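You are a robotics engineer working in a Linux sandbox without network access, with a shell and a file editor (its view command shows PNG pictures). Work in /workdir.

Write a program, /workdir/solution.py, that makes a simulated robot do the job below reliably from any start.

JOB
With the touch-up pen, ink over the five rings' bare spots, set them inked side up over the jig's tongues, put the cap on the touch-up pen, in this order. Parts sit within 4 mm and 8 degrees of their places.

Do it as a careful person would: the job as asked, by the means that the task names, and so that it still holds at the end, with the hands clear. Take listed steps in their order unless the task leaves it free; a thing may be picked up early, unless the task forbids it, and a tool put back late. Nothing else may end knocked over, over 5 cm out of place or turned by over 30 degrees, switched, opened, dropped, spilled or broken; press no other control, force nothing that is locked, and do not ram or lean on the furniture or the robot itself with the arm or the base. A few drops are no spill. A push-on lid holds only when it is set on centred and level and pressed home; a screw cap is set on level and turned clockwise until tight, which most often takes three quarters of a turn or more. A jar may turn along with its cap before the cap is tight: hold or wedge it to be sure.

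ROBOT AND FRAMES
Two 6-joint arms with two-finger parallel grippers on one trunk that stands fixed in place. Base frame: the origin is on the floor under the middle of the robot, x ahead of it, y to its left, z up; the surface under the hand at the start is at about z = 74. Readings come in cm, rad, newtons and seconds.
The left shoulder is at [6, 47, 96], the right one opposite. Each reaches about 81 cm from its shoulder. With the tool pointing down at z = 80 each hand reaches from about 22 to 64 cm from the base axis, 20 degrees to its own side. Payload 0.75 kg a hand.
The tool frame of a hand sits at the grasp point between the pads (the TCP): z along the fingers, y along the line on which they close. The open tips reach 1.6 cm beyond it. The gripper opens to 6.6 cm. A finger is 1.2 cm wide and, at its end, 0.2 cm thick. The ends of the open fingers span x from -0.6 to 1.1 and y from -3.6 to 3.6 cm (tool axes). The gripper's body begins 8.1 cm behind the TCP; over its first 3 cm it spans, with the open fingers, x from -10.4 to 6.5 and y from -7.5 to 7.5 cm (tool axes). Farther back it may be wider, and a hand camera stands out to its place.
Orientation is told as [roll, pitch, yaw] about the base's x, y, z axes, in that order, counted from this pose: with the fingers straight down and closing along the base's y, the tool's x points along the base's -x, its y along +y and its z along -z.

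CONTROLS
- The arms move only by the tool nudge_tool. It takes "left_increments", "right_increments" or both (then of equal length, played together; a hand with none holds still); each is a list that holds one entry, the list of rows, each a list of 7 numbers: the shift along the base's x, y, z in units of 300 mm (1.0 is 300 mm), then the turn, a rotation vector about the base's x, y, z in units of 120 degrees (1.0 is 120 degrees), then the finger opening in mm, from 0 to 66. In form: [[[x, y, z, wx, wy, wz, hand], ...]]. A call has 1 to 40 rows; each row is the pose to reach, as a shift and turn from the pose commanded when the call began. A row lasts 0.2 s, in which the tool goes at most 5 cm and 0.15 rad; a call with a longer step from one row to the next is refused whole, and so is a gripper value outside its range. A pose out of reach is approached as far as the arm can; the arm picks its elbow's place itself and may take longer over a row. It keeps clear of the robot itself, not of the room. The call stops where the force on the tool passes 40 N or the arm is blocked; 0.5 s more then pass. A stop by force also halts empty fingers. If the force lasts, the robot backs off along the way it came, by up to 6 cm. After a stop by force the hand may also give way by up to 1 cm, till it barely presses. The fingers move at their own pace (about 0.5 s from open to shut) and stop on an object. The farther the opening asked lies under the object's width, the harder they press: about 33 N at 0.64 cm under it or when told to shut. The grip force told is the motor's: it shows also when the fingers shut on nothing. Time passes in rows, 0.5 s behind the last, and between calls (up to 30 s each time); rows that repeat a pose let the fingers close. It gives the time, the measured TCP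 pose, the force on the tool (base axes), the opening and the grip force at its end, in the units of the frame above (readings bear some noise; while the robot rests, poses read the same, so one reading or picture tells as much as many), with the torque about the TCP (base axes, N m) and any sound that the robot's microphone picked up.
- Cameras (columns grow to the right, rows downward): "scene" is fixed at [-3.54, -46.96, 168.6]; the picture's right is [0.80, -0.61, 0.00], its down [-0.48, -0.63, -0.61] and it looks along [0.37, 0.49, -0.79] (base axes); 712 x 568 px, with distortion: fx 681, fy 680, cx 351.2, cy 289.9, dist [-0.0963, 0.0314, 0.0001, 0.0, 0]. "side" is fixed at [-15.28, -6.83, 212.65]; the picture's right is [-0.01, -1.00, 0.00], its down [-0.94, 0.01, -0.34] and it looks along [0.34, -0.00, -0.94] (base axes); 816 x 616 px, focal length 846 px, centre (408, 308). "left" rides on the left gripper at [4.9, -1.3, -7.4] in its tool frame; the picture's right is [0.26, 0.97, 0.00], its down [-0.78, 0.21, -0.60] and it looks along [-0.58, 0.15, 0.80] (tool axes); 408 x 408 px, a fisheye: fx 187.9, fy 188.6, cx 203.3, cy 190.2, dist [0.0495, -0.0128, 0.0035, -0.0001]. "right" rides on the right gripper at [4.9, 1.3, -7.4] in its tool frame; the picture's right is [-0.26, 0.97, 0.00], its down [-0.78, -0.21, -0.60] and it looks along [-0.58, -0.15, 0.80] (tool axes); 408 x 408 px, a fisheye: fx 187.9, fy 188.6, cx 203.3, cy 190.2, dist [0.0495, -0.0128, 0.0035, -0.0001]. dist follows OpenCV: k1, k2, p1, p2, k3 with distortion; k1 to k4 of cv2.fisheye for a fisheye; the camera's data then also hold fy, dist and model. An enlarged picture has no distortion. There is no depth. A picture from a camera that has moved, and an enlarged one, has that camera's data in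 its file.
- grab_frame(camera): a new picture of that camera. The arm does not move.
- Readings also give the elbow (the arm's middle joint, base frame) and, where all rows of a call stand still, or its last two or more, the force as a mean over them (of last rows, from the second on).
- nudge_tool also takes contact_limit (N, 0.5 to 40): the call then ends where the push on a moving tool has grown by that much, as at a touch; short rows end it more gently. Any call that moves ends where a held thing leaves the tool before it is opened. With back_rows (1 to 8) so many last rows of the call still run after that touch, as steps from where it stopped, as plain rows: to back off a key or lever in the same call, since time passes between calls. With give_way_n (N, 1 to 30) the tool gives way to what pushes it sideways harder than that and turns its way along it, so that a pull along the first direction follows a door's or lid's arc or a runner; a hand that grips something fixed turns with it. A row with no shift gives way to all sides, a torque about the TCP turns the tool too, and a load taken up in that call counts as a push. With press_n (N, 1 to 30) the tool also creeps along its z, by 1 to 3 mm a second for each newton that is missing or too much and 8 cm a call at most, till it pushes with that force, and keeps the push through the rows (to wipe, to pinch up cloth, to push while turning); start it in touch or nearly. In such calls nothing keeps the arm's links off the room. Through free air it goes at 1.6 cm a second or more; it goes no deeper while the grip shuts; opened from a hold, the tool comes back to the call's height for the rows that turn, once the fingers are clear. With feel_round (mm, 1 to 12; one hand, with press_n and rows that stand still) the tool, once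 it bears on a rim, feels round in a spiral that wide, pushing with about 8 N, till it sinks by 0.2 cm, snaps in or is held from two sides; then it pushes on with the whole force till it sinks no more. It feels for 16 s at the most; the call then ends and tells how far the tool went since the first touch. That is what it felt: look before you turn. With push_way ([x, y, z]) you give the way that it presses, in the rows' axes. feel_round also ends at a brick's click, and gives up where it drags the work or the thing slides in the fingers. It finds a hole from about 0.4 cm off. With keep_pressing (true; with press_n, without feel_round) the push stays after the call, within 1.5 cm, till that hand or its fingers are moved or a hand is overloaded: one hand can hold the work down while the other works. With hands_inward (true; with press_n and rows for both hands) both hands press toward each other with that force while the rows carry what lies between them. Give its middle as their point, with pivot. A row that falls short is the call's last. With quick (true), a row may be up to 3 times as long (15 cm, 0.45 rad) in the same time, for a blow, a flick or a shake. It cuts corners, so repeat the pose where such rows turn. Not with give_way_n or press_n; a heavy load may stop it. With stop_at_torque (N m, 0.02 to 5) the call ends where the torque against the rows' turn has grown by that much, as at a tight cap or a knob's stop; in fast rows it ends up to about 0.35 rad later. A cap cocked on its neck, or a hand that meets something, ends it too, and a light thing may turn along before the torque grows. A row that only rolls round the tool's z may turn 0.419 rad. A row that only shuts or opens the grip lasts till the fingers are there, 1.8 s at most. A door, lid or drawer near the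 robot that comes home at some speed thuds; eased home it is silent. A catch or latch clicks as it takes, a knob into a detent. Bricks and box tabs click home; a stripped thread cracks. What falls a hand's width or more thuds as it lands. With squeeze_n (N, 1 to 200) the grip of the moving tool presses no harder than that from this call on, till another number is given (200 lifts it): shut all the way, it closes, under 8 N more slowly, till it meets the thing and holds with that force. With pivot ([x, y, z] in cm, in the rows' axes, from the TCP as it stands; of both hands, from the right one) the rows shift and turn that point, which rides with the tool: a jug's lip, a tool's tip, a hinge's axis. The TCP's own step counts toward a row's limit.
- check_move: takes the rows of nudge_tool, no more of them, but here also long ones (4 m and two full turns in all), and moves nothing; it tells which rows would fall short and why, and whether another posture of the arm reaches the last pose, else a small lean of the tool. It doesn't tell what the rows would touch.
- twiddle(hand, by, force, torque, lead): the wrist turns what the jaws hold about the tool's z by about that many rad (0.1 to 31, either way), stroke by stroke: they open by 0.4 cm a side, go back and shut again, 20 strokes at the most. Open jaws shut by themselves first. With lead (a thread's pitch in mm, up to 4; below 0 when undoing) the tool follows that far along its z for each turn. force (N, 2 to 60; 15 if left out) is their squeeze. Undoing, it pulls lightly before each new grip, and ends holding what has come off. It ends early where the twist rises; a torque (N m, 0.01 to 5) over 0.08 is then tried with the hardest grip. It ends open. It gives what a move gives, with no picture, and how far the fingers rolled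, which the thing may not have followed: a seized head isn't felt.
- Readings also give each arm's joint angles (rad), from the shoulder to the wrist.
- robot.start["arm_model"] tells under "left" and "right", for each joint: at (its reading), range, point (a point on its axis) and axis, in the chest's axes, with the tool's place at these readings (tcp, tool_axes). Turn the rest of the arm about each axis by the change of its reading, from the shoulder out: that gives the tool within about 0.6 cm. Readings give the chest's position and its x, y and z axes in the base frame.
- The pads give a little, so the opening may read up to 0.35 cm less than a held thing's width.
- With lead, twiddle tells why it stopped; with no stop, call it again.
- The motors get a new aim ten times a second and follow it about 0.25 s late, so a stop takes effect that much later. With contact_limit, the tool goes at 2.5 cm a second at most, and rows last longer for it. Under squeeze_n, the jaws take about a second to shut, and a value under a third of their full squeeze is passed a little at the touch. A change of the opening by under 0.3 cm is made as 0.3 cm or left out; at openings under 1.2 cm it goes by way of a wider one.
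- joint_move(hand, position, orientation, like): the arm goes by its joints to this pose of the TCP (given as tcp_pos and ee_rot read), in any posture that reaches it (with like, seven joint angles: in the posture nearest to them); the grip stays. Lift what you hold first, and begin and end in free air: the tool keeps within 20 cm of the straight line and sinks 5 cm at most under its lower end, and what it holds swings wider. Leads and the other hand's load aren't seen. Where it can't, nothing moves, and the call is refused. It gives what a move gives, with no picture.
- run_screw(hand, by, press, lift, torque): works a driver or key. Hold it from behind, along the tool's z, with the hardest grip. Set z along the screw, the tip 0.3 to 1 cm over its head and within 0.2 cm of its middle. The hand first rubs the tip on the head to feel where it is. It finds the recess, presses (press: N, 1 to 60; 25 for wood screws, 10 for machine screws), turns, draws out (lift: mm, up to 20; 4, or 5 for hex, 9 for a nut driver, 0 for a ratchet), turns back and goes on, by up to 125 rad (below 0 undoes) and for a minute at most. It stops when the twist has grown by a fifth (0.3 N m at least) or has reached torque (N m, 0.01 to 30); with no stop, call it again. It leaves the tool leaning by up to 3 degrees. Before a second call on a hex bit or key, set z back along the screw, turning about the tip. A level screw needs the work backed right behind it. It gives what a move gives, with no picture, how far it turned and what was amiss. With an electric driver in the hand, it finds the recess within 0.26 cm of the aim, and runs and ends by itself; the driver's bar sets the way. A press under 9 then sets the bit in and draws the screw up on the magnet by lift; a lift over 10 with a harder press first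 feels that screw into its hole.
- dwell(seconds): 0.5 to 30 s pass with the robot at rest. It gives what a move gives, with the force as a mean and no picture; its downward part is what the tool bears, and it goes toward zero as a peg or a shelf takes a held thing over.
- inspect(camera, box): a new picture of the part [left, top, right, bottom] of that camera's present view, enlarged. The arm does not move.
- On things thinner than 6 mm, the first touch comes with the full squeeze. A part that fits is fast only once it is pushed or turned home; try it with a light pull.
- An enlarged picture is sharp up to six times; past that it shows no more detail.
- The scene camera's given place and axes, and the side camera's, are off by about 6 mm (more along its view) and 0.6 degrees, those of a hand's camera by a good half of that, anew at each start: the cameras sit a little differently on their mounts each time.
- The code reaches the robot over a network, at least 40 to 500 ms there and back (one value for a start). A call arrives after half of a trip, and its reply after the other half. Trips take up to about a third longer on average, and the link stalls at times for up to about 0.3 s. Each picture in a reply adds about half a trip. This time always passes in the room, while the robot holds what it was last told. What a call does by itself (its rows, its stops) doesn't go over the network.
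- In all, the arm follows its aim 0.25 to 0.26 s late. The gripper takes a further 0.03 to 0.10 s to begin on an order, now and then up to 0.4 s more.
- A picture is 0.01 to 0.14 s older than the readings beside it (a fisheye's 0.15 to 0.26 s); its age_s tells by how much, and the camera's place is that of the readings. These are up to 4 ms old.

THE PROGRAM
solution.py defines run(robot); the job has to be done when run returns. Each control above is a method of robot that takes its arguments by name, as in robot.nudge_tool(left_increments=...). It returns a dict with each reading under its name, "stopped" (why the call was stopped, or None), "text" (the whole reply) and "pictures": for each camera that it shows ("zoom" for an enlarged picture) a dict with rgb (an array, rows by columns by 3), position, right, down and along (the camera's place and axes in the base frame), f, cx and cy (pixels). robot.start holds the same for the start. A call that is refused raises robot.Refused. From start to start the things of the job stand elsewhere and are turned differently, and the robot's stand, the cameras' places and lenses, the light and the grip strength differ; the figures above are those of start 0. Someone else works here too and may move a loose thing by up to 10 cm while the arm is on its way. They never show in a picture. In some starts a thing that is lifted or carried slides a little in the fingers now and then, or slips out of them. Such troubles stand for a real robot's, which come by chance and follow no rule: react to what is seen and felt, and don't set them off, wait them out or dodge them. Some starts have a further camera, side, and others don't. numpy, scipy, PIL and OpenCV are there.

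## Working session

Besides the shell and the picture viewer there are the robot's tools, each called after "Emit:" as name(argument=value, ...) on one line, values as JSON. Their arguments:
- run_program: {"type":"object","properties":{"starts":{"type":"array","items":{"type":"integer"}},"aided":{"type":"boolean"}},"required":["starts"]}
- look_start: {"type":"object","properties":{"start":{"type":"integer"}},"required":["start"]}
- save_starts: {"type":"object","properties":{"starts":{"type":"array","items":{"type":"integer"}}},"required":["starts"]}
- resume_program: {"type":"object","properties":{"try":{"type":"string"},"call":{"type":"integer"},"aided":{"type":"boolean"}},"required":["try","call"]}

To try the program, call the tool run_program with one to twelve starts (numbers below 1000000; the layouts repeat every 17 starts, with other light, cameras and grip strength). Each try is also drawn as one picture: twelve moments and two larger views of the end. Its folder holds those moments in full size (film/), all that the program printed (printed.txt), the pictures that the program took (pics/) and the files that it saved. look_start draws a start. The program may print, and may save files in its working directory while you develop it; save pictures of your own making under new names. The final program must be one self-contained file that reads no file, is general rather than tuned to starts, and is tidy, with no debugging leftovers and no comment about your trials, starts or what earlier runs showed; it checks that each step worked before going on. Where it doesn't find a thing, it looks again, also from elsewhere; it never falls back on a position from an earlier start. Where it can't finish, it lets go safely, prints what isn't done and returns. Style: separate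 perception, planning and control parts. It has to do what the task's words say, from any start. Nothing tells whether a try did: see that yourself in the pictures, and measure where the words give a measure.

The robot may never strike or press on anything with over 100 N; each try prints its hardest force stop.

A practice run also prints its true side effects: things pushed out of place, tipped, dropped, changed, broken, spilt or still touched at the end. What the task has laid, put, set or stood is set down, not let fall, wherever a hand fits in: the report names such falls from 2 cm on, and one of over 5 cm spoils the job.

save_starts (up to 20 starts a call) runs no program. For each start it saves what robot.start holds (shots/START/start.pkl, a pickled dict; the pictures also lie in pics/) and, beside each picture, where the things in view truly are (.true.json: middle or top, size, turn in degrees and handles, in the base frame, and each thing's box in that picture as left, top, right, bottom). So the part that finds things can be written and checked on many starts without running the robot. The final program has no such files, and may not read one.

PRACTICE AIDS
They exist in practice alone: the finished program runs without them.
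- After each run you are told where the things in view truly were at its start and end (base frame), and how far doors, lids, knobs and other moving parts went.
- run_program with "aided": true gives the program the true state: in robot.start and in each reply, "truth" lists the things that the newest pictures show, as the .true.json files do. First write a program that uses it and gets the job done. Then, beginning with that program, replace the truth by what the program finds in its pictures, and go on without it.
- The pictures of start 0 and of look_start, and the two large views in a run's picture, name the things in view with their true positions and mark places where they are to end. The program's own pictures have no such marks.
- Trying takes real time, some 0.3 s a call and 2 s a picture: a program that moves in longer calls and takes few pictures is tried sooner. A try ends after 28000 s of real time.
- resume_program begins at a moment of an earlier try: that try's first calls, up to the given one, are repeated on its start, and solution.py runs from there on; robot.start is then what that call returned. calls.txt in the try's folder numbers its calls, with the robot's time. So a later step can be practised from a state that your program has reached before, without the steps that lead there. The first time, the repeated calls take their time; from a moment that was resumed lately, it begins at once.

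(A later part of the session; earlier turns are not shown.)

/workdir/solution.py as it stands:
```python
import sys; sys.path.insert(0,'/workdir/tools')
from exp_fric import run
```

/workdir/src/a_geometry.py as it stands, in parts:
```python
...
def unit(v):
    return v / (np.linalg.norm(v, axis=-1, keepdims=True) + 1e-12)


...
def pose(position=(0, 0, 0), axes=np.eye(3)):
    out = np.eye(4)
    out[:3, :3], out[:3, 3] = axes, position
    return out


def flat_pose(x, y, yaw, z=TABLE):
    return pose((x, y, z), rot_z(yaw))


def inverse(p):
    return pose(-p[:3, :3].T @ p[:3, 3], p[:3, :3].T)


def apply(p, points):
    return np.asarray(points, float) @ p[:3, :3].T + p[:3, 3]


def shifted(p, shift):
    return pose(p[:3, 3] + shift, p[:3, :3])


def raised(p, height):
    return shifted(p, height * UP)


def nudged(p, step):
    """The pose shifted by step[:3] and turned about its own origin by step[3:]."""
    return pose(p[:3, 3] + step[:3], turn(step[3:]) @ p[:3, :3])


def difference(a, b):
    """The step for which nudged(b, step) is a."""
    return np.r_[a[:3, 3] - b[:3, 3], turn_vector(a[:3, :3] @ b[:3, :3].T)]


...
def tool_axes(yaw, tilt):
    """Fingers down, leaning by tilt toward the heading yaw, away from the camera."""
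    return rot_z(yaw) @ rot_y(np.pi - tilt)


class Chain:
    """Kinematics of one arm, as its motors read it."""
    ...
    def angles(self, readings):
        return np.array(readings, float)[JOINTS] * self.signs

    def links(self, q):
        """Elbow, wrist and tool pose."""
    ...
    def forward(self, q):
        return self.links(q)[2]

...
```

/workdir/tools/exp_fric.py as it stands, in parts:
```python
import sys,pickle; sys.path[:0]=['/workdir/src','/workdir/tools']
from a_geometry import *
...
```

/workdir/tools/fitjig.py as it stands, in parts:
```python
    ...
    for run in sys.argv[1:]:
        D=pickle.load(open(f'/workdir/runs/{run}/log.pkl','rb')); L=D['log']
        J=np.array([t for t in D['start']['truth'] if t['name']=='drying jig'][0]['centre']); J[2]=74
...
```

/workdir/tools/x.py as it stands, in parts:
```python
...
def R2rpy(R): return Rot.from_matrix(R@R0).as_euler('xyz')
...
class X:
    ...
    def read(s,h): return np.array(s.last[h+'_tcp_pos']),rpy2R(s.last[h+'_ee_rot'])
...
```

```bash
cd /workdir && cat >> src/a_geometry.py <<'E'


class Calibration:
    """Where the tool and its camera truly are at given joint readings.

    The unknowns are the joints' zero errors, the shoulder's place and the camera's mount.
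    They are fitted to sightings of the jig, which is screwed down.
    """

    SPREAD = np.r_[0.02, 0.01, 0.01, [0.06] * 3, [0.7] * 3, [0.4] * 3, [0.006] * 3]
    NOISE = np.diag(np.r_[0.05, 0.05, 0.06, 0.003, 0.003, 0.002] ** 2)

    def __init__(self, chain, mount):
        self.chain, self.given_mount = chain, mount
        self.sightings = []
        self.misfit = 0.0
        self.adopt(np.zeros(15))

    def adopt(self, values):
        self.values = values
        self.mount = nudged(self.given_mount, values[9:])

    def tool(self, q):
        return shifted(self.chain.forward(q + self.values[:6]), self.values[6:9])

    def camera(self, q):
        return self.tool(q) @ self.mount

    def solve(self, tool):
        q = self.chain.solve(shifted(tool, -self.values[6:9]))
        return None if q is None else q - self.values[:6]

    def learn(self, q, seen, covariance, jig):
        """Add a sighting of the jig, made with the present values, and fit again."""
        weight = np.linalg.inv(np.linalg.cholesky(covariance + self.NOISE))
        self.sightings.append((q, inverse(self.camera(q)) @ seen, weight))

        def residuals(values):
            self.adopt(values)
            parts = [w @ difference(self.camera(at) @ local, jig) for at, local, w in self.sightings]
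            return np.concatenate(parts + [values / self.SPREAD])

        fit = least_squares(residuals, self.values, x_scale=self.SPREAD, loss="soft_l1",
                            f_scale=2.0, max_nfev=12, ftol=1e-4)
        self.misfit = np.median(np.abs(residuals(fit.x)[:-15]))
E
cat > src/b_perception.py <<'E'
from a_geometry import *  # DEV


# ======================================================================================
# Perception
# ======================================================================================

def finger_corners(opening, side, margin=0.0):
    """Corners of a hull round one finger, in the tool frame."""
    slices = ((1.6 + margin, -0.6, 0.6, 0.2), (-3.3, -0.9, 3.2, 2.4), (-6.5, -1.1, 3.2, 2.6))
    return np.array([(x, side * (opening / 2 + y), z) for z, low, high, thick in slices
                     for x in (low - margin, high + margin) for y in (-margin, thick + margin)])


class View:
    """A hand camera's picture, whole or enlarged, and the pose it was taken from."""

    def __init__(self, picture, q, tool, mount, opening):
        self.rgb = picture["rgb"].astype(np.float32)
        self.grey = self.rgb.mean(2)
        self.focal = np.array([picture["f"], picture.get("fy", picture["f"])])
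        self.centre = np.array([picture["cx"], picture["cy"]])
        self.fisheye = np.array(picture["dist"]) if picture.get("model") == "fisheye" else None
        self.q, self.tool, self.camera = q, tool, tool @ mount
        self.eye = self.camera[:3, 3]
        self.opening = opening
        self.clear = self.clear_of_hand(0.12)

    def project(self, points):
        local = (np.asarray(points, float) - self.eye) @ self.camera[:3, :3]
        if self.fisheye is None:
            return local[..., :2] / np.maximum(local[..., 2:], 0.1) * self.focal + self.centre
        off = np.linalg.norm(local[..., :2], axis=-1)
        angle = np.minimum(np.arctan2(off, local[..., 2]), 1.7)
        radius = angle * np.polyval(np.r_[self.fisheye[::-1], 1], angle**2)
        return local[..., :2] * (radius / (off + 1e-9))[..., None] * self.focal + self.centre

    def rays(self, pixels):
        xy = (np.asarray(pixels, float) - self.centre) / self.focal
        depth = np.ones(xy.shape[:-1] + (1,))
        if self.fisheye is not None:
            angle = radius = np.linalg.norm(xy, axis=-1, keepdims=True) + 1e-9
            for _ in range(6):
                angle = radius / np.polyval(np.r_[self.fisheye[::-1], 1], angle**2)
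            xy, depth = xy * np.sin(angle) / radius, np.cos(angle)
        return unit(np.concatenate([xy, depth], -1)) @ self.camera[:3, :3].T

    def on_level(self, pixels, height):
        rays = self.rays(pixels)
        return self.eye + rays * (height - self.eye[2]) / np.minimum(rays[..., 2:], -1e-3)

    def clear_of_hand(self, margin):
        """1 where the picture shows the room and not the gripper or the lens's rim."""
        rows, columns = self.grey.shape
        mask = np.ones((rows, columns), np.uint8)
        for side in (-1, 1):
            corners = apply(self.tool, finger_corners(self.opening, side, margin))
            for a in corners:
                for b in corners:
                    if a is not b:
                        pass
            mix = np.linspace(0, 1, 5)[:, None, None, None]
            pixels = self.project(mix * corners[:, None] + (1 - mix) * corners).reshape(-1, 2)
            hull = cv2.convexHull(np.clip(pixels, -4000, 4000).astype(np.int32))
            cv2.fillConvexPoly(mask, hull, 0)
        if self.fisheye is not None:
            v, u = np.mgrid[:rows, :columns]
            across, down = (u - self.centre[0]) / self.focal[0], (v - self.centre[1]) / self.focal[1]
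            mask[(np.hypot(across, down) > 1.08) | (down > 0.7)] = 0
        mask[:3] = mask[-3:] = mask[:, :3] = mask[:, -3:] = 0
        return mask

    def sample(self, image, pixels, order=1):
        return map_coordinates(image, [pixels[..., 1] - 0.5, pixels[..., 0] - 0.5],
                               order=order, mode="nearest")

    def shows(self, points):
        return self.sample(self.clear, self.project(points), 0) > 0

    def warp(self, image, points):
        """The image at a grid of points in the room."""
        pixels = np.clip(self.project(points) - 0.5, -9999, 9999).astype(np.float32)
        return cv2.remap(image, pixels[..., 0], pixels[..., 1], cv2.INTER_LINEAR)


@dataclass
class Edges:
    """Points on a thing's visible edges, the edges' directions and their brighter sides."""
    points: np.ndarray
    along: np.ndarray
    bright: np.ndarray

    @staticmethod
    def line(a, b, count, bright, trim=0.15):
        a, b = np.array(a, float), np.array(b, float)
        along = unit(b - a)
        points = np.linspace(a + trim * along, b - trim * along, count)
        return Edges(points, np.tile(along, (count, 1)), np.tile(np.array(bright, float), (count, 1)))

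    @staticmethod
    def join(parts):
        return Edges(*(np.concatenate([getattr(p, name) for p in parts])
                       for name in ("points", "along", "bright")))

    def where(self, keep):
        return Edges(self.points[keep], self.along[keep], self.bright[keep])


@dataclass
class Fit:
    """A fitted pose, the share of its edges found in place, and its covariance."""
    pose: np.ndarray
    score: float = 0.0
    count: int = 0
    covariance: np.ndarray = None


def behind_box(points, eye, low, high):
    """Which points a box hides from the eye."""
    sight = eye - points + 1e-9
    a, b = (np.array(low) - points) / sight, (np.array(high) - points) / sight
    enter, leave = np.minimum(a, b).max(1), np.maximum(a, b).min(1)
    return (enter < leave) & (leave > 0.004) & (enter < 1)


def find_edges(view, image, edges, place, width):
    """Search across each edge in view for the step in brightness that belongs to it."""
    edges = edges.where(view.shows(apply(place, edges.points)))
    pixels = view.project(apply(place, edges.points))
    along = unit(view.project(apply(place, edges.points + 0.02 * edges.along)) - pixels)
    normal = np.stack([-along[:, 1], along[:, 0]], 1)
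    toward = view.project(apply(place, edges.points + 0.02 * edges.bright)) - pixels
    sign = np.sign((toward * normal).sum(1))[:, None]
    steps = np.arange(-width - 2, width + 2.01, 0.5)
    line = pixels[:, None] + steps[:, None] * normal[:, None]
    profile = sum(view.sample(image, line + k * along[:, None]) for k in (-1.5, 0, 1.5)) / 3
    slope = 2 * gaussian_filter1d(profile, 1.6, axis=1, order=1, mode="nearest")
    slope = np.where(sign == 0, np.abs(slope), slope * sign) * view.sample(view.clear, line, 0)
    best = 3 + (slope * np.exp(-0.35 * (steps / width) ** 2))[:, 3:-3].argmax(1)
    index = np.arange(len(best))
    for _ in range(2):
        around = np.stack([slope[index, best + k] for k in (-1, 0, 1)], 1)
        best = np.clip(best + around.argmax(1) - 1, 1, len(steps) - 2)
    a, b, c = (slope[index, best + k] for k in (-1, 0, 1))
    offset = steps[best] + 0.5 * np.clip(0.5 * (a - c) / np.minimum(a - 2 * b + c, -1e-6), -1, 1)
    return edges.points, pixels + offset[:, None] * normal, normal, b


def align(views, outline, place, spread, widths, channel=lambda view: view.grey, weakest=2.5):
    """Move a thing's pose till its outline lies on the edges in the views.

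    outline(eye, width) gives the edges as seen from a point of the thing's frame; spread
    says how far the pose may be off, per axis of nudged(); widths are search widths in pixels.
    """
    guess, spread = place, np.maximum(spread, 1e-6)
    for width in widths:
        found, expected = [], 0
        for view in views:
            edges = outline(apply(inverse(place), view.eye), width)
            points, pixels, normal, strength = find_edges(view, channel(view), edges, place, width)
            keep = strength > weakest
            found.append((view, points[keep], pixels[keep], normal[keep]))
            expected += len(points)
        if sum(len(f[1]) for f in found) < 12:
            return Fit(guess)

        def misses(p):
            return np.concatenate([((view.project(apply(p, points)) - pixels) * normal).sum(1)
                                   for view, points, pixels, normal in found])

        scale = max(0.5, 0.2 * width)
        for _ in range(6):
            miss = misses(place)
            slopes = np.stack([misses(nudged(place, 1e-4 * e)) - miss for e in np.eye(6)], 1) / 1e-4
            weighted = slopes.T / (scale**2 + miss**2) / 4
            information = weighted @ slopes + np.diag(spread**-2.0)
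            pull = weighted @ miss + difference(place, guess) / spread**2
            place = nudged(place, -np.linalg.solve(information, pull))
    good = int((np.abs(misses(place)) < 0.5 * width).sum())
    return Fit(place, good / max(expected, 1), good, np.linalg.inv(information))


class Jig:
    """The drying jig. Its frame lies on the table: y along the plate, the label toward -x."""

    HALF = np.array([3.787, 20.525])
    HEIGHT, BEVEL = 0.695, 0.26
    LABEL = (-3.571, -2.249, 9.508)
    TONGUES = np.array([(0.145, 7.6 * k, 0.0) for k in (2, 1, 0, -1, -2)])
    TOP = np.array([0.511, 1.556, 3.016])
    SHOULDER = np.array([0.754, 1.801, 2.646])

    @classmethod
    def outline(cls, eye, width):
        parts = []
        near, far, half = cls.LABEL
        for side in (-1, 1):
            for axis, count in ((0, 50), (1, 12)):
                angle = np.arctan2(cls.HALF[axis] - eye[axis] * side, eye[2])
                middle = cls.BEVEL if angle < 0 else cls.HEIGHT - cls.BEVEL
                ends = np.full((2, 3), middle + cls.BEVEL * np.sin(angle))
                ends[:, axis] = side * (cls.HALF[axis] - cls.BEVEL * (1 - np.cos(angle)))
                ends[:, 1 - axis] = -cls.HALF[1 - axis], cls.HALF[1 - axis]
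                parts.append(Edges.line(*ends, count, side * np.eye(3)[axis], 0.4))
            y, x = side * half, far if side > 0 else near
            parts.append(Edges.line((near, y, cls.HEIGHT), (far, y, cls.HEIGHT), 5, (0, -side, 0)))
            parts.append(Edges.line((x, -half, cls.HEIGHT), (x, half, cls.HEIGHT), 24, (-side, 0, 0)))
            for foot in cls.TONGUES if width < 5 else ():
                a, b = foot + cls.TOP * (side, side, 1), foot + cls.TOP * (side, -side, 1)
                parts.append(Edges.line(a, b, 7, (-side, 0, 0)))
                parts.append(Edges.line(a, foot + cls.TOP * (-side, side, 1), 4, (0, -side, 0)))
        edges = Edges.join(parts)
        hidden = np.zeros(len(edges.points), bool)
        for foot in cls.TONGUES:
            for size in (cls.TOP - 0.03, cls.SHOULDER - 0.08):
                hidden |= behind_box(edges.points, eye, foot - size * (1, 1, 0), foot + size)
        return edges.where(~hidden)

    @classmethod
    def fit(cls, view, place, spread, widths):
        return align([view], cls.outline, place, spread, widths, lambda v: v.rgb[..., 0])
E
python - <<'E'
s=open('/workdir/src/b_perception.py').read()
s=s.replace('''            for a in corners:
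                for b in corners:
                    if a is not b:
                        pass
''','')
open('/workdir/src/b_perception.py','w').write(s)
E
cat > src/d_control.py <<'E'
from c_planning import *  # DEV


# ======================================================================================
# Control
# ======================================================================================

class Trouble(Exception):
    """A step did not work."""


class Arm:
    """One arm: friction-compensated moves, the gripper and the hand camera."""

    OPEN = 66.0
    COUNT = 0.0015

    def __init__(self, robot, hand):
        start = robot.start
        self.robot, self.hand = robot, hand
        self.chain = Chain(start["arm_model"][hand], np.array(start["chest position"], float))
        self.note(start)
        self.lens = start["pictures"][hand]
        axes = np.array([self.lens[name] for name in ("right", "down", "along")], float).T
        camera = pose(self.lens["position"], Rotation.from_matrix(axes).as_matrix())
        self.model = Calibration(self.chain, inverse(self.read_pose) @ camera)
        self.commanded, self.aim = self.read_pose, self.q
        self.heading = np.zeros(6)
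        self.lag_error = np.zeros((2, 6))
        self.opening = self.OPEN

    def note(self, reply):
        def get(name):
            return np.array(reply[f"{self.hand}_{name}"], float)

        self.reply = reply  # DEV
        self.q = self.chain.angles(get("joint angles"))
        self.width = float(get("gripper_width"))
        self.force = get("wrist_force")
        axes = Rotation.from_euler("xyz", get("ee_rot")).as_matrix() @ tool_axes(0, 0)
        self.read_pose = pose(get("tcp_pos"), axes)

    @property
    def tool(self):
        return self.model.tool(self.q)

    def lag(self, q, heading):
        """Reading minus command of each joint after a move in the given directions."""
        wrist = self.chain.links(q)[1]
        stretch = np.linalg.norm((wrist - self.chain.shoulder)[:2]) / 60
        rising = np.array([-2.5, 7 * stretch, -1, -0.5, -3.5, -4]) / 1000 + self.lag_error[0]
        falling = np.array([2.5, 15 + 35 * stretch, 12, 4, 4.5, 3]) / 1000 + self.lag_error[1]
        return np.where(heading > 0, rising, falling)

    def send(self, aims, **options):
        """Play joint aims as rows; raises Trouble if the arm is stopped on the way."""
        poses, last = [], self.aim
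        for aim in aims:
            step = difference(self.chain.forward(aim), self.chain.forward(last))
            count = int(max(np.linalg.norm(step[:3]) / 4.4, np.linalg.norm(step[3:]) / 0.13)) + 1
            poses += [self.chain.forward(q) for q in np.linspace(last, aim, count + 1)[1:]]
            last = aim
        while poses:
            steps = [difference(p, self.commanded) for p in poses[:40]]
            steps = list(itertools.takewhile(lambda s: np.linalg.norm(s[3:]) < 2.0, steps))
            rows = [[*(s[:3] / 30).tolist(), *(s[3:] / np.radians(120)).tolist(), self.opening]
                    for s in steps]
            reply = self.robot.nudge_tool(**{f"{self.hand}_increments": [rows]}, **options)
            self.note(reply)
            if reply["stopped"]:
                self.commanded, self.aim, self.heading = self.read_pose, self.q, np.zeros(6)
                raise Trouble(f"the {self.hand} arm was stopped: {reply['stopped']}")
            self.commanded, poses = poses[len(rows) - 1], poses[len(rows):]
        self.aim = last

    def follow(self, path, learn=True, hold=0, **options):
        """Move so that the joints read the path's angles, one entry a row."""
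        aims, start = [], self.q
        anchor, lag, heading = self.q, self.q - self.aim, self.heading
        for q in path:
            moving = np.abs(q - anchor) > 0.8 * self.COUNT
            turned = moving & (np.sign(q - anchor) != heading)
            heading = np.where(moving, np.sign(q - anchor), heading)
            far = np.abs(q - start) > 0.06
            lag = np.where(turned | (far & moving), self.lag(q, heading), lag)
            anchor = np.where(moving, q, anchor)
            aim = q - lag
            aim[2] = max(aim[2], self.chain.bend + 0.08)
            aims.append(aim)
        self.send(aims + aims[-1:] * hold, **options)
        self.heading = heading
        if learn:
            moved = (self.q - start) * heading > 1.5 * self.COUNT
            stuck = (path[-1] - self.q) * heading > self.COUNT
            error = np.clip(self.q - self.aim - self.lag(self.q, heading), -0.012, 0.012)
            for side, sign in enumerate((1, -1)):
                self.lag_error[side] += 0.6 * error * ((moved | stuck) & (heading == sign))

    def angles_for(self, tool):
        q = self.model.solve(tool)
        if q is None:
            raise Trouble(f"a pose is out of the {self.hand} arm's reach")
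        return q

    def glide(self, waypoints, pace=3.0, **options):
        """Move by joints through the waypoints, easing in and out; pace is in cm a row."""
        points = np.array([self.q] + list(waypoints))
        lengths = np.abs(np.diff(points, axis=0) * (60, 60, 45, 28, 28, 26)).max(1) + 1e-6
        marks = np.r_[0, np.cumsum(lengths)]
        count = int(np.ceil(marks[-1] / pace))
        speed = np.minimum(np.minimum(np.arange(count + 2), np.arange(count + 2)[::-1]) + 1, 3)
        gone = np.cumsum(speed) / speed.sum() * marks[-1]
        self.follow(np.stack([np.interp(gone, marks, column) for column in points.T], 1), **options)

    def line(self, tool, pace=1.5, **options):
        """Move the tool in a straight line."""
        now = self.tool
        step = difference(tool, now)
        count = int(np.linalg.norm(step[:3])) + 1
        self.glide([self.angles_for(nudged(now, step * k / count)) for k in range(1, count + 1)],
                   pace, **options)

    def settle(self, tool, tolerance=0.05, point=(0, 0, 0), tries=6):
        """Correct until a point of the tool frame is where the given tool pose puts it."""
        goal = self.angles_for(tool)
        for _ in range(tries):
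            miss = apply(self.tool, point) - apply(tool, point)
            if np.linalg.norm(miss * (1, 1, 0.5)) < tolerance:
                return True
            self.follow([np.where(np.abs(goal - self.q) > 0.8 * self.COUNT, goal, self.q)])
        return False

    def grip(self, opening, rows=3, **options):
        self.opening = float(np.clip(opening, 0, self.OPEN))
        self.send([self.aim] * rows, **options)

    def view_of(self, picture):
        return View(picture, self.q, self.tool, self.model.mount, self.width)

    def look(self, points=None, margin=6):
        """A new picture: the whole view, or one enlarged round the given points."""
        if points is None:
            reply = self.robot.grab_frame(camera=self.hand)
            picture = reply["pictures"][self.hand]
        else:
            pixels = self.view_of(self.lens).project(points)
            size = self.lens["rgb"].shape[0]
            half = np.clip(np.ptp(pixels, axis=0).max() / 2 + margin, 30, size / 2 - 1)
            middle = np.clip((pixels.min(0) + pixels.max(0)) / 2, half, size - half)
            box = [int(round(v)) for v in (*(middle - half), *(middle + half))]
            reply = self.robot.inspect(camera=self.hand, box=box)
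            picture = reply["pictures"]["zoom"]
        self.note(reply)
        return self.view_of(picture)
E
cat > src/c_planning.py <<'E'
from b_perception import *  # DEV
E
cat > tools/dev.py <<'E'
"""dev helpers on top of src"""
import sys,pickle; sys.path[:0]=['/workdir/src','/workdir/tools']
from d_control import *
import d_control
from PIL import Image
np.set_printoptions(precision=2,suppress=True,linewidth=170)
D=np.radians
LOG=[]
def keep(v,tag,**kw):
    LOG.append(dict(tag=tag,view=pack(v),**kw)); return v
def pack(v):
    d=dict(v.__dict__); d['rgb']=v.rgb.astype(np.uint8); d.pop('grey'); return d
def unpack(d):
    v=View.__new__(View); v.__dict__.update(d); v.rgb=d['rgb'].astype(np.float32); v.grey=v.rgb.mean(2); return v
def save(**kw): pickle.dump(dict(log=LOG,**kw),open('log.pkl','wb'))
def load(run):
    d=pickle.load(open(f'/workdir/runs/{run}/log.pkl','rb'))
    for e in d['log']: e['view']=unpack(e['view'])
    return d
def truth(r,name): return [t for t in r['truth'] if t['name']==name]
def draw(v,pts=None,scale=1.5,gamma=1,pts2=None,mask=False,text=None):
    im=np.clip(255*(v.rgb/255)**gamma,0,255).astype(np.uint8)
    if mask: im[v.clear==0]=im[v.clear==0]*[1,.5,.5]+[0,0,60]
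    im=cv2.resize(im,None,fx=scale,fy=scale,interpolation=cv2.INTER_CUBIC)
    for P,c in((pts,(255,0,0)),(pts2,(0,255,0))):
        if P is not None and len(P):
            for u in np.clip(v.project(np.atleast_2d(P)),-999,999): cv2.circle(im,(int(u[0]*scale*16-8),int(u[1]*scale*16-8)),14,c,-1,cv2.LINE_AA,4)
    if text: cv2.putText(im,text,(4,14),0,.45,(255,0,255),1,cv2.LINE_AA)
    return im
def cube(c,h): return np.array(c)+np.array(list(itertools.product((-1,1),repeat=3)))*h
def aim_cam(arm,eye,yaw,tilt):
    T=pose((0,0,0),tool_axes(yaw,tilt)); return shifted(T,np.array(eye)-(T@arm.model.mount)[:3,3])
def calibrate(arm,jig,n=8):
    s=1 if arm.hand=='left' else -1
    rng=np.random.default_rng(3); done=0
    for yaw,tilt,back,h,dy in ((20,10,22,28,4),(55,25,24,22,8),(-10,20,26,26,10),(0,40,30,19,8),(35,0,8,28,10),(80,15,10,27,14),(-25,5,12,30,14),(30,38,30,17,0)):
        yaw=-s*D(yaw); c=jig[:3,3]+[0,s*dy,0]
        for k in range(10):
            T=aim_cam(arm,c-np.array([np.cos(yaw),np.sin(yaw),0])*back+[-k*1.5,s*k*1.5,h],yaw,D(tilt)); q=arm.model.solve(T)
            if q is not None and q[2]>.55 and q[4]>.35 and T[0,3]<jig[0,3]+2: break
        else: print('no view'); continue
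        arm.glide([q],hold=1); v=keep(arm.look(),'cal',hand=arm.hand)
        first=len(arm.model.sightings)<2
        f=Jig.fit(v,jig,np.r_[[3]*3,[.1]*3],(20,14,10,6,4,2.5,2) if first else (10,6,4,2.5,2))
        if f.score>.5: arm.model.learn(arm.q,f.pose,f.covariance,jig)
        print(arm.hand,round(f.score,2),f.count,difference(f.pose,jig)*[1,1,1,57,57,57],round(arm.model.misfit,2))
    print(arm.model.values*np.r_[[57.3]*6,[1]*6,[57.3]*3])
E
cat > tools/exp.py <<'E'
from dev import *
def run(robot):
    try: go(robot)
    finally: save()
def go(robot):
    S=robot.start; L,R=Arm(robot,'left'),Arm(robot,'right')
    J=truth(S,'drying jig')[0]['centre']; jig=flat_pose(J[0],J[1],0)
    L.glide([L.model.solve(pose([25,50,108],tool_axes(0,0)))])
    calibrate(R,jig)
    pickle.dump(R.model.values,open('cal.pkl','wb'))
    # servo test
    rng=np.random.default_rng(0)
    for p,yaw,tilt in (([35,-10,95],45,30),([45,0,93],30,35),([28,-20,96],45,25)):
        for k in range(3):
            T=pose(np.array(p)+rng.uniform(-2,2,3),tool_axes(D(yaw),D(tilt)))
            R.glide([R.angles_for(raised(T,4))]); R.line(T); pt=[4,0,7]; o=[]
            for i in range(6):
                o.append((apply(R.tool,pt)-apply(T,pt))*10)
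                if R.settle(T,.04,pt,1): break
            print(' '.join(str(np.round(v,1)) for v in o))
E
echo "import sys; sys.path.insert(0,'/workdir/tools')
from exp import run" > solution.py
```

```text
(no output)
```

Emit:
run_program(starts=[0], aided=true)

```text
start 0: the program crashed; ended at 11 s after 3 calls; force stops 0; side effects: none; picture: runs/009_start0/film.png
truly, at the start (base frame, cm): touch-up pen middle [40.3, -33.3, 81.7], turned -101.0 degrees; drying jig middle [43.4, 4.0, 75.5], turned -90.0 degrees; coated ring middle [32.3, 22.8, 74.2], turned -115.0 degrees; coated ring middle [33.2, -17.9, 74.2], turned -4.0 degrees; coated ring middle [33.6, 5.6, 74.2], turned 152.0 degrees; coated ring middle [26.1, -3.3, 74.2], turned -51.0 degrees; coated ring middle [26.0, -19.6, 74.2], turned -13.0 degrees; pen holder middle [41.1, -30.1, 77.3], turned -101.0 degrees; pen cap middle [41.6, -27.2, 76.5], turned -101.0 degrees; ring bundle middle [39.6, -64.0, 76.1], turned -75.0 degrees
truly, at the end (base frame, cm): touch-up pen middle [40.3, -33.3, 81.7], turned -101.0 degrees; drying jig middle [43.4, 4.0, 75.5], turned -90.0 degrees; coated ring middle [32.3, 22.8, 74.2], turned -115.0 degrees; coated ring middle [33.2, -17.9, 74.2], turned -4.0 degrees; coated ring middle [33.6, 5.6, 74.2], turned 152.0 degrees; coated ring middle [26.1, -3.3, 74.2], turned -51.0 degrees; coated ring middle [26.0, -19.6, 74.2], turned -13.0 degrees; pen cap middle [41.6, -27.2, 76.5], turned -101.0 degrees; pen holder middle [41.1, -30.1, 77.3], turned -101.0 degrees; raw slider middle [28.9, 74.5, 76.5], turned -90.0 degrees; raw rectangle ring middle [33.2, 74.5, 76.5], turned -90.0 degrees; raw d-ring middle [37.5, 74.5, 76.6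], turned -90.0 degrees; raw rectangle ring middle [41.8, 74.5, 76.5], turned -90.0 degrees; casting holder middle [39.6, 74.5, 74.8], turned -90.0 degrees; drying leaflet middle [65.4, 16.3, 87.3], turned -97.0 degrees
Traceback (most recent call last):
  File "/workdir/tools/exp.py", line 3, in run
    try: go(robot)
         ~~^^^^^^^
  File "/workdir/tools/exp.py", line 9, in go
    calibrate(R,jig)
    ~~~~~~~~~^^^^^^^
  File "/workdir/tools/dev.py", line 42, in calibrate
    arm.glide([q],hold=1); v=keep(arm.look(),'cal',hand=arm.hand)
                                  ~~~~~~~~^^
  File "/workdir/src/d_control.py", line 153, in look
    self.note(reply)
    ~~~~~~~~~^^^^^^^
  File "/workdir/src/d_control.py", line 37, in note
    self.q = self.chain.angles(get("joint angles"))
                               ~~~^^^^^^^^^^^^^^^^
  File "/workdir/src/d_control.py", line 34, in get
    return np.array(reply[f"{self.hand}_{name}"], float)
                    ~~~~~^^^^^^^^^^^^^^^^^^^^^^^
KeyError: 'right_joint angles'
```

```bash
cd /workdir && cat start0/pics/000_left.json | head -c 700; python - <<'E'
s=open('/workdir/src/d_control.py').read()
s=s.replace('''        axes = np.array([self.lens[name] for name in ("right", "down", "along")], float).T
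        camera = pose(self.lens["position"], Rotation.from_matrix(axes).as_matrix())
        self.model = Calibration(self.chain, inverse(self.read_pose) @ camera)
''','''        self.model = Calibration(self.chain, inverse(self.read_pose) @ given_camera(self.lens))
''')
s=s.replace('''        self.note(reply)
        return self.view_of(picture)
''','''        self.note_creep(given_camera(picture) @ inverse(self.model.given_mount))
        self.last_truth = reply.get("truth")  # DEV
        return self.view_of(picture)
''')
s=s.replace('''    @property
    def tool(self):''','''    def note_creep(self, read_pose):
        """Follow the joints' creep since the last move from a pose that a picture tells."""
        before, now = self.chain.solve(self.read_pose), self.chain.solve(read_pose)
        if before is not None and now is not None and np.abs(now - before).max() < 0.05:
            self.q, self.read_pose = self.q + now - before, read_pose

    @property
    def tool(self):''')
open('/workdir/src/d_control.py','w').write(s)
s=open('/workdir/src/b_perception.py').read()
s=s.replace('''def finger_corners(''','''def given_camera(picture):
    """The camera's pose as the robot reads it."""
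    axes = np.array([picture[name] for name in ("right", "down", "along")], float).T
    return pose(picture["position"], Rotation.from_matrix(axes).as_matrix())


def finger_corners(''',1)
open('/workdir/src/b_perception.py','w').write(s)
E
```

```text
{"position": [24.07, 2.1, 114.4], "right": [-0.2523, 0.9676, 0.0113], "down": [0.7796, 0.1963, 0.5947], "along": [0.5732, 0.159, -0.8038], "f": 187.9, "cx": 203.3, "cy": 190.2, "fy": 188.6, "dist": [0.0495, -0.0128, 0.0035, -0.0001], "model": "fisheye", "age_s": 0.201}
```

Emit:
run_program(starts=[0], aided=true)

```text
start 0: the program ran to its end; ended at 120 s after 85 calls; force stops 0; side effects: none; picture: runs/010_start0/film.png
truly, at the start (base frame, cm): touch-up pen middle [40.3, -33.3, 81.7], turned -101.0 degrees; drying jig middle [43.4, 4.0, 75.5], turned -90.0 degrees; coated ring middle [32.3, 22.8, 74.2], turned -115.0 degrees; coated ring middle [33.2, -17.9, 74.2], turned -4.0 degrees; coated ring middle [33.6, 5.6, 74.2], turned 152.0 degrees; coated ring middle [26.1, -3.3, 74.2], turned -51.0 degrees; coated ring middle [26.0, -19.6, 74.2], turned -13.0 degrees; pen holder middle [41.1, -30.1, 77.3], turned -101.0 degrees; pen cap middle [41.6, -27.2, 76.5], turned -101.0 degrees; ring bundle middle [39.6, -64.0, 76.1], turned -75.0 degrees
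truly, at the end (base frame, cm): touch-up pen middle [40.3, -33.3, 81.7], turned -101.0 degrees; drying jig middle [43.4, 4.0, 75.5], turned -90.0 degrees; coated ring middle [32.3, 22.8, 74.2], turned -115.0 degrees; coated ring middle [33.2, -17.9, 74.2], turned -4.0 degrees; coated ring middle [33.6, 5.6, 74.2], turned 152.0 degrees; coated ring middle [26.1, -3.3, 74.2], turned -51.0 degrees; coated ring middle [26.0, -19.6, 74.2], turned -13.0 degrees; pen cap middle [41.6, -27.2, 76.5], turned -101.0 degrees; pen holder middle [41.1, -30.1, 77.3], turned -101.0 degrees; raw slider middle [28.9, 74.5, 76.5], turned -90.0 degrees; raw rectangle ring middle [33.2, 74.5, 76.5], turned -90.0 degrees; raw d-ring middle [37.5, 74.5, 76.6], turned -90.0 degrees; raw rectangle ring middle [41.8, 74.5, 76.5], turned -90.0 degrees; casting holder middle [39.6, 74.5, 74.8], turned -90.0 degrees
right 0.85 143 [ 0.43 -1.3  -0.15 -1.93 -0.88  0.7 ] 0.01
right 0.91 153 [ 0.04  0.13 -0.2   0.15 -0.26 -0.09] 0.23
right 0.9 162 [ 0.1  -0.08 -0.09  0.18 -1.04  0.04] 0.23
right 0.7 146 [ 0.11  0.06 -0.12  0.13  0.26  0.11] 0.26
right 0.92 120 [-0.03  0.2   0.14  0.01  0.14  0.06] 0.32
right 0.83 242 [ 0.02 -0.14 -0.16 -0.56  0.3  -0.1 ] 0.3
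right 0.96 224 [-0.05  0.14  0.07 -0.04 -0.24  0.  ] 0.24
right 0.6 121 [ 0.9   0.1  -0.57 -1.12 -0.79 -1.38] 0.31
[-0.41 -0.   -0.29  1.62 -1.31 -0.23 -0.5  -0.02 -0.04 -0.1  -0.13  0.   -0.21 -0.07  0.  ]
[ 1.6 -0.1  3.4] [ 1.7 -2.  -2.3] [-0.2 -0.5 -1.5] [0.  0.3 1.8] [0.5 1.5 2.3] [ 0.7 -0.8 -0.9]
[ 0.3  3.  -0.4] [ 0.2 -0.6 -1.8] [-1.9 -1.1  0. ] [ 0.6 -0.5 -0. ] [1.3 0.6 0.5] [-0.8  1.1  0.1]
[-0.1 -2.4 -0.4] [-1.2 -0.5 -1.5] [0.  0.4 0.5] [ 0.8 -0.   0.6] [-1.5  1.4  0.7] [ 0.4 -0.2 -0.2]
[0.1 0.1 0.9] [-0.9 -1.5 -3.3] [ 0.  -0.1  0.6]
[1.6 1.1 0.8] [0.5 0.6 0.3] [-0.9 -0.8 -1.7] [-2.2 -0.6 -2.8] [0.6 0.9 3.1] [ 1.  -1.3  2.7]
[0.8 1.1 3.1] [-1.7  0.3 -3.1] [-0.4 -0.8 -2.4] [1.5 0.8 3. ] [2.4 2.1 4.8] [-0.1  0.4  1. ]
[-0.1 -0.6  2.5] [-0.5 -0.1 -1. ] [-0.8  0.8 -0. ] [2.  1.4 3. ] [-2.2  1.3 -0.2] [ 1.3 -0.   0.3]
[-0.9  1.   0.5] [-1.  -1.2 -0.7] [-0.8 -0.7 -0.7] [0.9 1.8 1.3] [-0.8  1.3  1.8] [ 0.1 -1.9 -1.9]
[ 0.8 -0.1 -0. ] [-0.  -1.2 -2. ] [-0.7  0.7  0.6] [-0.4  0.8  2. ] [0.9 0.8 2.1] [0.6 0.3 0.3]
```

```bash
cd /workdir && python - <<'E'
import pickle,numpy as np
D=pickle.load(open('runs/006_start0/sweep.pkl','rb'))
for n in (1,):
    G=[d for d in D if d[0]==n]; q0=G[0][1]
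    for g in G: print(' '.join('%4.0f/%4.0f'%((g[1][j]-q0[j])*1e3,(g[2][j]-q0[j])*1e3) for j in range(6)),' |',' '.join('%3.0f'%v for v in (g[2]-g[1])*1e3),g[3])
E
```

```text
   0/   4    0/  33    0/   0    0/  -6    0/   2    0/   9  |   4  33   0  -6   2   9 [2.6, 2.0, 0.0]
   3/   4    3/  31   -4/   0    8/   7    6/   9    6/   5  |   1  28   4  -1   3  -1 [-0.6, 0.5, -1.4]
   6/   4    6/  31   -8/   0   16/  17   12/   9   12/   7  |  -2  25   8   1  -3  -5 [0.9, 1.6, 0.3]
   9/   5    9/  31  -12/   0   24/  17   18/  14   18/  16  |  -4  22  12  -7  -4  -2 [-0.3, 0.0, -1.0]
  12/  11   12/  31  -16/  -7   32/  26   24/  23   24/  25  |  -1  19   9  -6  -1   1 [-0.8, -1.6, -1.0]
  15/  11   15/  31  -20/  -7   40/  36   30/  24   30/  25  |  -4  16  13  -4  -6  -5 [-0.9, -0.7, -1.6]
  18/  12   18/  31  -24/ -14   48/  45   36/  35   36/  32  |  -6  13  10  -3  -1  -4 [-1.6, -1.7, -1.1]
  21/  16   21/  31  -28/ -14   56/  54   42/  40   42/  35  |  -5  10  14  -2  -2  -7 [-1.5, -1.9, -1.5]
  24/  18   24/  31  -32/ -19   64/  61   48/  45   48/  44  |  -6   7  13  -3  -3  -4 [-1.3, -1.8, -1.2]
  27/  21   27/  31  -36/ -19   72/  68   54/  45   54/  53  |  -6   4  17  -4  -9  -1 [-1.5, -1.2, -0.1]
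  30/  26   30/  31  -40/ -22   80/  77   60/  56   60/  53  |  -4   1  18  -3  -4  -7 [-2.5, -1.5, -0.9]
  27/  26   27/  33  -36/ -26   72/  71   54/  58   54/  54  |  -1   6  10  -1   4  -0 [-1.3, -1.6, -0.1]
  24/  26   24/  33  -32/ -28   64/  68   48/  58   48/  47  |   2   9   4   4  10  -1 [-1.5, -1.3, -0.3]
  21/  19   21/  33  -28/ -28   56/  63   42/  47   42/  42  |  -2  12   0   7   5  -0 [-0.4, 0.6, 0.8]
  18/  19   18/  33  -24/ -26   48/  47   36/  42   36/  37  |   1  15  -2  -1   6   1 [1.8, 0.7, 1.1]
  15/  18   15/  33  -20/ -24   40/  42   30/  40   30/  37  |   3  18  -4   2  10   7 [1.1, 1.0, 0.2]
  12/  14   12/  33  -16/ -14   32/  31   24/  26   24/  26  |   2  21   2  -1   2   2 [1.9, 2.2, 2.0]
   9/  11    9/  33  -12/ -14   24/  28   18/  24   18/  18  |   2  24  -2   4   6  -0 [0.6, 1.1, -0.5]
   6/   9    6/  33   -8/  -9   16/  15   12/  16   12/  16  |   3  27  -1  -1   4   4 [2.3, 2.4, 0.7]
   3/   5    3/  33   -4/  -5    8/  12    6/  10    6/   7  |   2  30  -1   4   4   1 [2.0, 2.6, 0.5]
   0/   5    0/  31    0/   0    0/   1    0/   2    0/   5  |   5  31   0   1   2   5 [2.6, 2.4, 1.0]
  -3/   2   -3/  31    4/   2   -8/  -9   -6/   2   -6/  -1  |   5  34  -2  -1   8   5 [2.4, 0.5, 0.0]
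  -6/  -7   -6/  26    8/   7  -16/ -11  -12/  -5  -12/  -8  |  -1  32  -1   5   7   4 [3.1, 2.5, 0.2]
  -9/  -9   -9/  26   12/  11  -24/ -19  -18/  -9  -18/ -15  |   0  35  -1   5   9   3 [3.2, 3.5, 0.2]
 -12/ -10  -12/  20   16/  16  -32/ -26  -24/ -18  -24/ -22  |   2  32   0   6   6   2 [2.4, 3.4, 0.5]
 -15/ -14  -15/  19   20/  18  -40/ -35  -30/ -21  -30/ -28  |   1  34  -2   5   9   2 [2.8, 2.7, 0.2]
 -18/ -16  -18/  13   24/  23  -48/ -44  -36/ -33  -36/ -35  |   2  31  -1   4   3   1 [2.6, 2.8, 0.8]
 -21/ -19  -21/  12   28/  25  -56/ -53  -42/ -35  -42/ -40  |   2  33  -3   3   7   2 [3.0, 3.3, -0.5]
 -24/ -21  -24/  10   32/  28  -64/ -60  -48/ -38  -48/ -47  |   3  34  -4   4  10   1 [2.3, 3.1, 0.7]
 -27/ -24  -27/   5   36/  35  -72/ -67  -54/ -52  -54/ -54  |   3  32  -1   5   2  -0 [3.0, 2.7, 0.8]
 -30/ -26  -30/   5   40/  39  -80/ -77  -60/ -56  -60/ -56  |   4  35  -1   3   4   4 [2.1, 2.8, 0.5]
 -27/ -26  -27/   3   36/  39  -72/ -74  -54/ -56  -54/ -56  |   1  30   3  -2  -2  -2 [2.7, 2.0, 0.1]
 -24/ -24  -24/   1   32/  39  -64/ -72  -48/ -47  -48/ -47  |   0  25   7  -8   1   1 [-0.4, -0.2, -0.8]
 -21/ -24  -21/   1   28/  39  -56/ -56  -42/ -47  -42/ -45  |  -3  22  11   0  -5  -3 [1.2, 0.8, -1.0]
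 -18/ -19  -18/   1   24/  39  -48/ -53  -36/ -40  -36/ -33  |  -1  19  15  -5  -4   3 [-0.4, -1.7, -1.4]
 -15/ -19  -15/   1   20/  26  -40/ -42  -30/ -30  -30/ -33  |  -4  16   6  -2  -0  -3 [-1.0, -1.4, -2.1]
 -12/ -16  -12/   1   16/  25  -32/ -33  -24/ -24  -24/ -28  |  -4  13   9  -1  -0  -4 [-0.4, -1.9, -1.7]
  -9/ -10   -9/   1   12/  25  -24/ -32  -18/ -21  -18/ -19  |  -1  10  13  -8  -3  -1 [-0.3, -1.5, -2.4]
  -6/  -9   -6/   1    8/  21  -16/ -23  -12/ -14  -12/ -12  |  -3   7  13  -7  -2  -0 [-0.9, -3.0, -1.7]
  -3/  -5   -3/   1    4/  19   -8/ -13   -6/ -11   -6/  -3  |  -2   4  15  -5  -5   3 [-1.5, -2.0, -1.5]
   0/  -3    0/   1    0/  16    0/  -4    0/  -4    0/  -3  |  -3   1  16  -4  -4  -3 [-1.3, -2.1, -1.2]
   3/   0    3/   3   -4/  14    8/   5    6/  -0    6/   5  |  -3  -0  18  -3  -6  -1 [-2.0, -1.8, -0.4]
   6/   2    6/   6   -8/   7   16/  14   12/   7   12/   5  |  -4  -0  15  -2  -5  -7 [-2.4, -3.0, -0.9]
   9/   5    9/  10  -12/   2   24/  21   18/  16   18/  16  |  -4   1  14  -3  -2  -2 [-1.4, -2.3, -1.1]
  12/  11   12/  15  -16/  -5   32/  26   24/  24   24/  25  |  -1   3  11  -6  -0   1 [-2.3, -1.5, -0.5]
  15/  14   15/  19  -20/ -10   40/  35   30/  31   30/  26  |  -1   4  10  -5   1  -4 [-2.3, -3.0, -0.1]
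  18/  14   18/  20  -24/ -12   48/  43   36/  37   36/  33  |  -4   2  12  -5   1  -3 [-2.2, -2.9, -1.5]
  21/  18   21/  24  -28/ -15   56/  52   42/  38   42/  37  |  -3   3  13  -4  -4  -5 [-1.0, -0.9, 0.9]
  24/  21   24/  26  -32/ -17   64/  57   48/  45   48/  47  |  -3   2  15  -7  -3  -1 [-2.9, -2.3, -1.5]
  27/  26   27/  29  -36/ -26   72/  64   54/  56   54/  56  |  -1   2  10  -8   2   2 [-1.7, -2.9, -0.8]
  30/  30   30/  31  -40/ -28   80/  73   60/  61   60/  58  |   0   1  12  -7   1  -2 [-1.7, -3.1, -1.9]
  30/  30   30/  31  -40/ -28   80/  73   60/  61   60/  58  |   0   1  12  -7   1  -2 [-1.9, -2.4, -1.6]
  30/  30   30/  31  -40/ -28   80/  73   60/  63   60/  58  |   0   1  12  -7   3  -2 [-1.9, -3.2, -1.2]
  30/  30   30/  31  -40/ -29   80/  73   60/  63   60/  58  |   0   1  11  -7   3  -2 [-2.5, -1.7, -0.8]
  30/  30   30/  31  -40/ -29   80/  73   60/  63   60/  58  |   0   1  11  -7   3  -2 [-1.1, -1.6, 0.1]
```

```bash
cd /workdir && cat > tools/exp.py <<'E'
from dev import *
import x as XX
np.set_printoptions(precision=1,suppress=True,linewidth=170,floatmode='fixed',sign=' ')
def run(robot):
    R=Arm(robot,'right'); C=R.chain; h='right'
    Arm(robot,'left').glide([np.array([0,-.3,1.9,0,1.5,0])])
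    A=pose([38,-10,100],tool_axes(.7,.5))
    r=robot.joint_move(hand=h,position=A[:3,3].tolist(),orientation=XX.R2rpy(A[:3,:3]).tolist()); R.note(r); R.commanded=A; R.aim=q0=C.solve(A)
    def series(tag,dq,n,rows=1,**kw):
        o=[]
        for k in range(n):
            R.send([R.aim+np.array(dq)/1e3*i/rows for i in range(1,rows+1)],**kw); o.append((R.q-R.aim)*1e3)
        o=np.array(o); print(tag,dq,rows,kw)
        for j in range(6): print('   ',' '.join('%3.0f'%v for v in o[:,j]))
    series('waist',[2,0,0,0,0,0],14)
    series('waist',[10,0,0,0,0,0],10)
    series('waist',[.5,0,0,0,0,0],12)
    series('all',[10,10,10,10,10,10],8)
    series('all',[10,10,10,10,10,10],8,5)
    series('all',[2,2,2,2,2,2],12)
    series('all',[2,2,2,2,2,2],12,contact_limit=35.)
    series('all',[2,2,2,2,2,2],12,quick=True)
    series('all',[.5]*6,14)
    o=[]
    for k in range(10):
        q=R.aim+np.array([-4,4,-4,-4,-4,-4])/1e3; T=C.forward(q)
        try: r=robot.joint_move(hand=h,position=T[:3,3].tolist(),orientation=XX.R2rpy(T[:3,:3]).tolist())
        except robot.Refused as e: print(e); break
        R.note(r); R.commanded=T; R.aim=q; o.append((R.q-q)*1e3)
    o=np.array(o); print('jm')
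    for j in range(6): print('   ',' '.join('%3.0f'%v for v in o[:,j]))
E
```

```text
(no output)
```

Emit:
run_program(starts=[0])

```text
start 0: the program crashed; ended at 100 s after 105 calls; force stops 0; side effects: none; picture: runs/011_start0/film.png
truly, at the start (base frame, cm): touch-up pen middle [40.3, -33.3, 81.7], turned -101.0 degrees; drying jig middle [43.4, 4.0, 75.5], turned -90.0 degrees; coated ring middle [32.3, 22.8, 74.2], turned -115.0 degrees; coated ring middle [33.2, -17.9, 74.2], turned -4.0 degrees; coated ring middle [33.6, 5.6, 74.2], turned 152.0 degrees; coated ring middle [26.1, -3.3, 74.2], turned -51.0 degrees; coated ring middle [26.0, -19.6, 74.2], turned -13.0 degrees; pen holder middle [41.1, -30.1, 77.3], turned -101.0 degrees; pen cap middle [41.6, -27.2, 76.5], turned -101.0 degrees; ring bundle middle [39.6, -64.0, 76.1], turned -75.0 degrees
truly, at the end (base frame, cm): touch-up pen middle [40.3, -33.3, 81.7], turned -101.0 degrees; drying jig middle [43.4, 4.0, 75.5], turned -90.0 degrees; coated ring middle [32.3, 22.8, 74.2], turned -115.0 degrees; coated ring middle [33.2, -17.9, 74.2], turned -4.0 degrees; coated ring middle [33.6, 5.6, 74.2], turned 152.0 degrees; coated ring middle [26.1, -3.3, 74.2], turned -51.0 degrees; coated ring middle [26.0, -19.6, 74.2], turned -13.0 degrees; pen cap middle [41.6, -27.2, 76.5], turned -101.0 degrees; pen holder middle [41.1, -30.1, 77.3], turned -101.0 degrees; raw d-ring middle [37.5, 74.5, 76.6], turned -90.0 degrees; raw rectangle ring middle [33.2, 74.5, 76.5], turned -90.0 degrees; raw slider middle [28.9, 74.5, 76.5], turned -90.0 degrees; raw rectangle ring middle [41.8, 74.5, 76.5], turned -90.0 degrees; casting holder middle [39.6, 74.5, 74.8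], turned -90.0 degrees; raw slider middle [46.1, 74.5, 76.5], turned -90.0 degrees; raw rectangle ring middle [50.4, 74.5, 76.5], turned -90.0 degrees
, 10, 10] 1 {}
     -2  -5  -4  -4  -1  -3  -2  -2
     -1  -1  -0   2   1  -2  -5  -3
      6   6   3   2   2   8   7   4
     -4   0  -3  -7  -8  -4  -3  -5
     -3  -2  -2  -3  -2  -4  -5  -4
     -2  -1  -3  -4   5  -1  -4   2
all [10, 10, 10, 10, 10, 10] 5 {}
     -3  -4  -4  -3  -5  -1  -5  -3
      1  -0  -0   1   1   1  -2   1
      1   5   7   2   6   3   4   1
     -6  -7   2   1  -2  -4  -1 -10
     -2  -4  -7  -1  -2  -2  -5  -2
     -0  -3  -2  -5  -3  -3  -0  -2
all [2, 2, 2, 2, 2, 2] 1 {}
     -3  -4  -2  -4  -3  -3  -3  -3  -4  -6  -6  -6
      2   5   3   3   3   4   4   6   4   2   3   1
      0   2   3   3   1   1   1   0   0   0   1  -1
     -1  -3  -5   0  -2  -4  -6  -8  -5  -3  -4  -6
     -3   1  -1  -3  -4   0  -2   1  -1  -3   0  -2
     -2  -4  -2  -4  -5   2  -0  -0  -2  -4  -6  -6
all [2, 2, 2, 2, 2, 2] 1 {'contact_limit': 35.0}
     -6  -8 -10 -12 -14 -16 -18 -20 -22 -24 -26 -28
     -1  -3  -5  -7  -9 -11 -13 -15 -15 -17 -19 -21
     -1  -3  -5  -5  -7  -9 -11 -11 -13 -15 -17 -19
     -8 -10 -12 -14 -16 -18 -20 -22 -24 -26 -28 -30
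     -4  -6  -8 -10 -12 -14 -16 -18 -20 -22 -24 -26
     -7  -9 -11 -13 -15 -17 -19 -21 -23 -25 -27 -29
all [2, 2, 2, 2, 2, 2] 1 {'quick': True}
    -29 -31 -33 -35 -37 -39 -41 -43 -45 -47 -49 -51
    -23 -25 -27 -29 -31 -33 -35 -35 -37 -39 -41 -43
    -21 -23 -25 -26 -28 -30 -32 -34 -36 -38 -40 -42
    -32 -34 -36 -38 -40 -42 -44 -46 -48 -50 -52 -54
    -28 -30 -32 -34 -36 -38 -40 -42 -44 -46 -48 -50
    -31 -33 -35 -37 -39 -41 -43 -45 -47 -49 -51 -53
all [0.5, 0.5, 0.5, 0.5, 0.5, 0.5] 1 {}
    -52 -52 -53 -53 -54 -54 -55 -55 -56 -56 -57 -55 -54 -54
    -44 -44 -45 -45 -46 -46 -47 -47 -48 -48 -49 -48 -49 -49
    -42 -43 -43 -44 -44 -45 -43 -44 -44 -45 -45 -46 -46 -47
    -54 -55 -55 -56 -56 -57 -57 -58 -58 -59 -53 -56 -58 -59
    -50 -51 -51 -52 -52 -53 -55 -56 -56 -57 -55 -52 -52 -53
    -54 -54 -55 -55 -56 -56 -55 -55 -56 -56 -55 -52 -53 -53
it found no way there; nothing moved
jm
Traceback (most recent call last):
  File "/workdir/tools/exp.py", line 31, in run
    for j in range(6): print('   ',' '.join('%3.0f'%v for v in o[:,j]))
                                                               ~^^^^^
IndexError: too many indices for array: array is 1-dimensional, but 2 were indexed
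```

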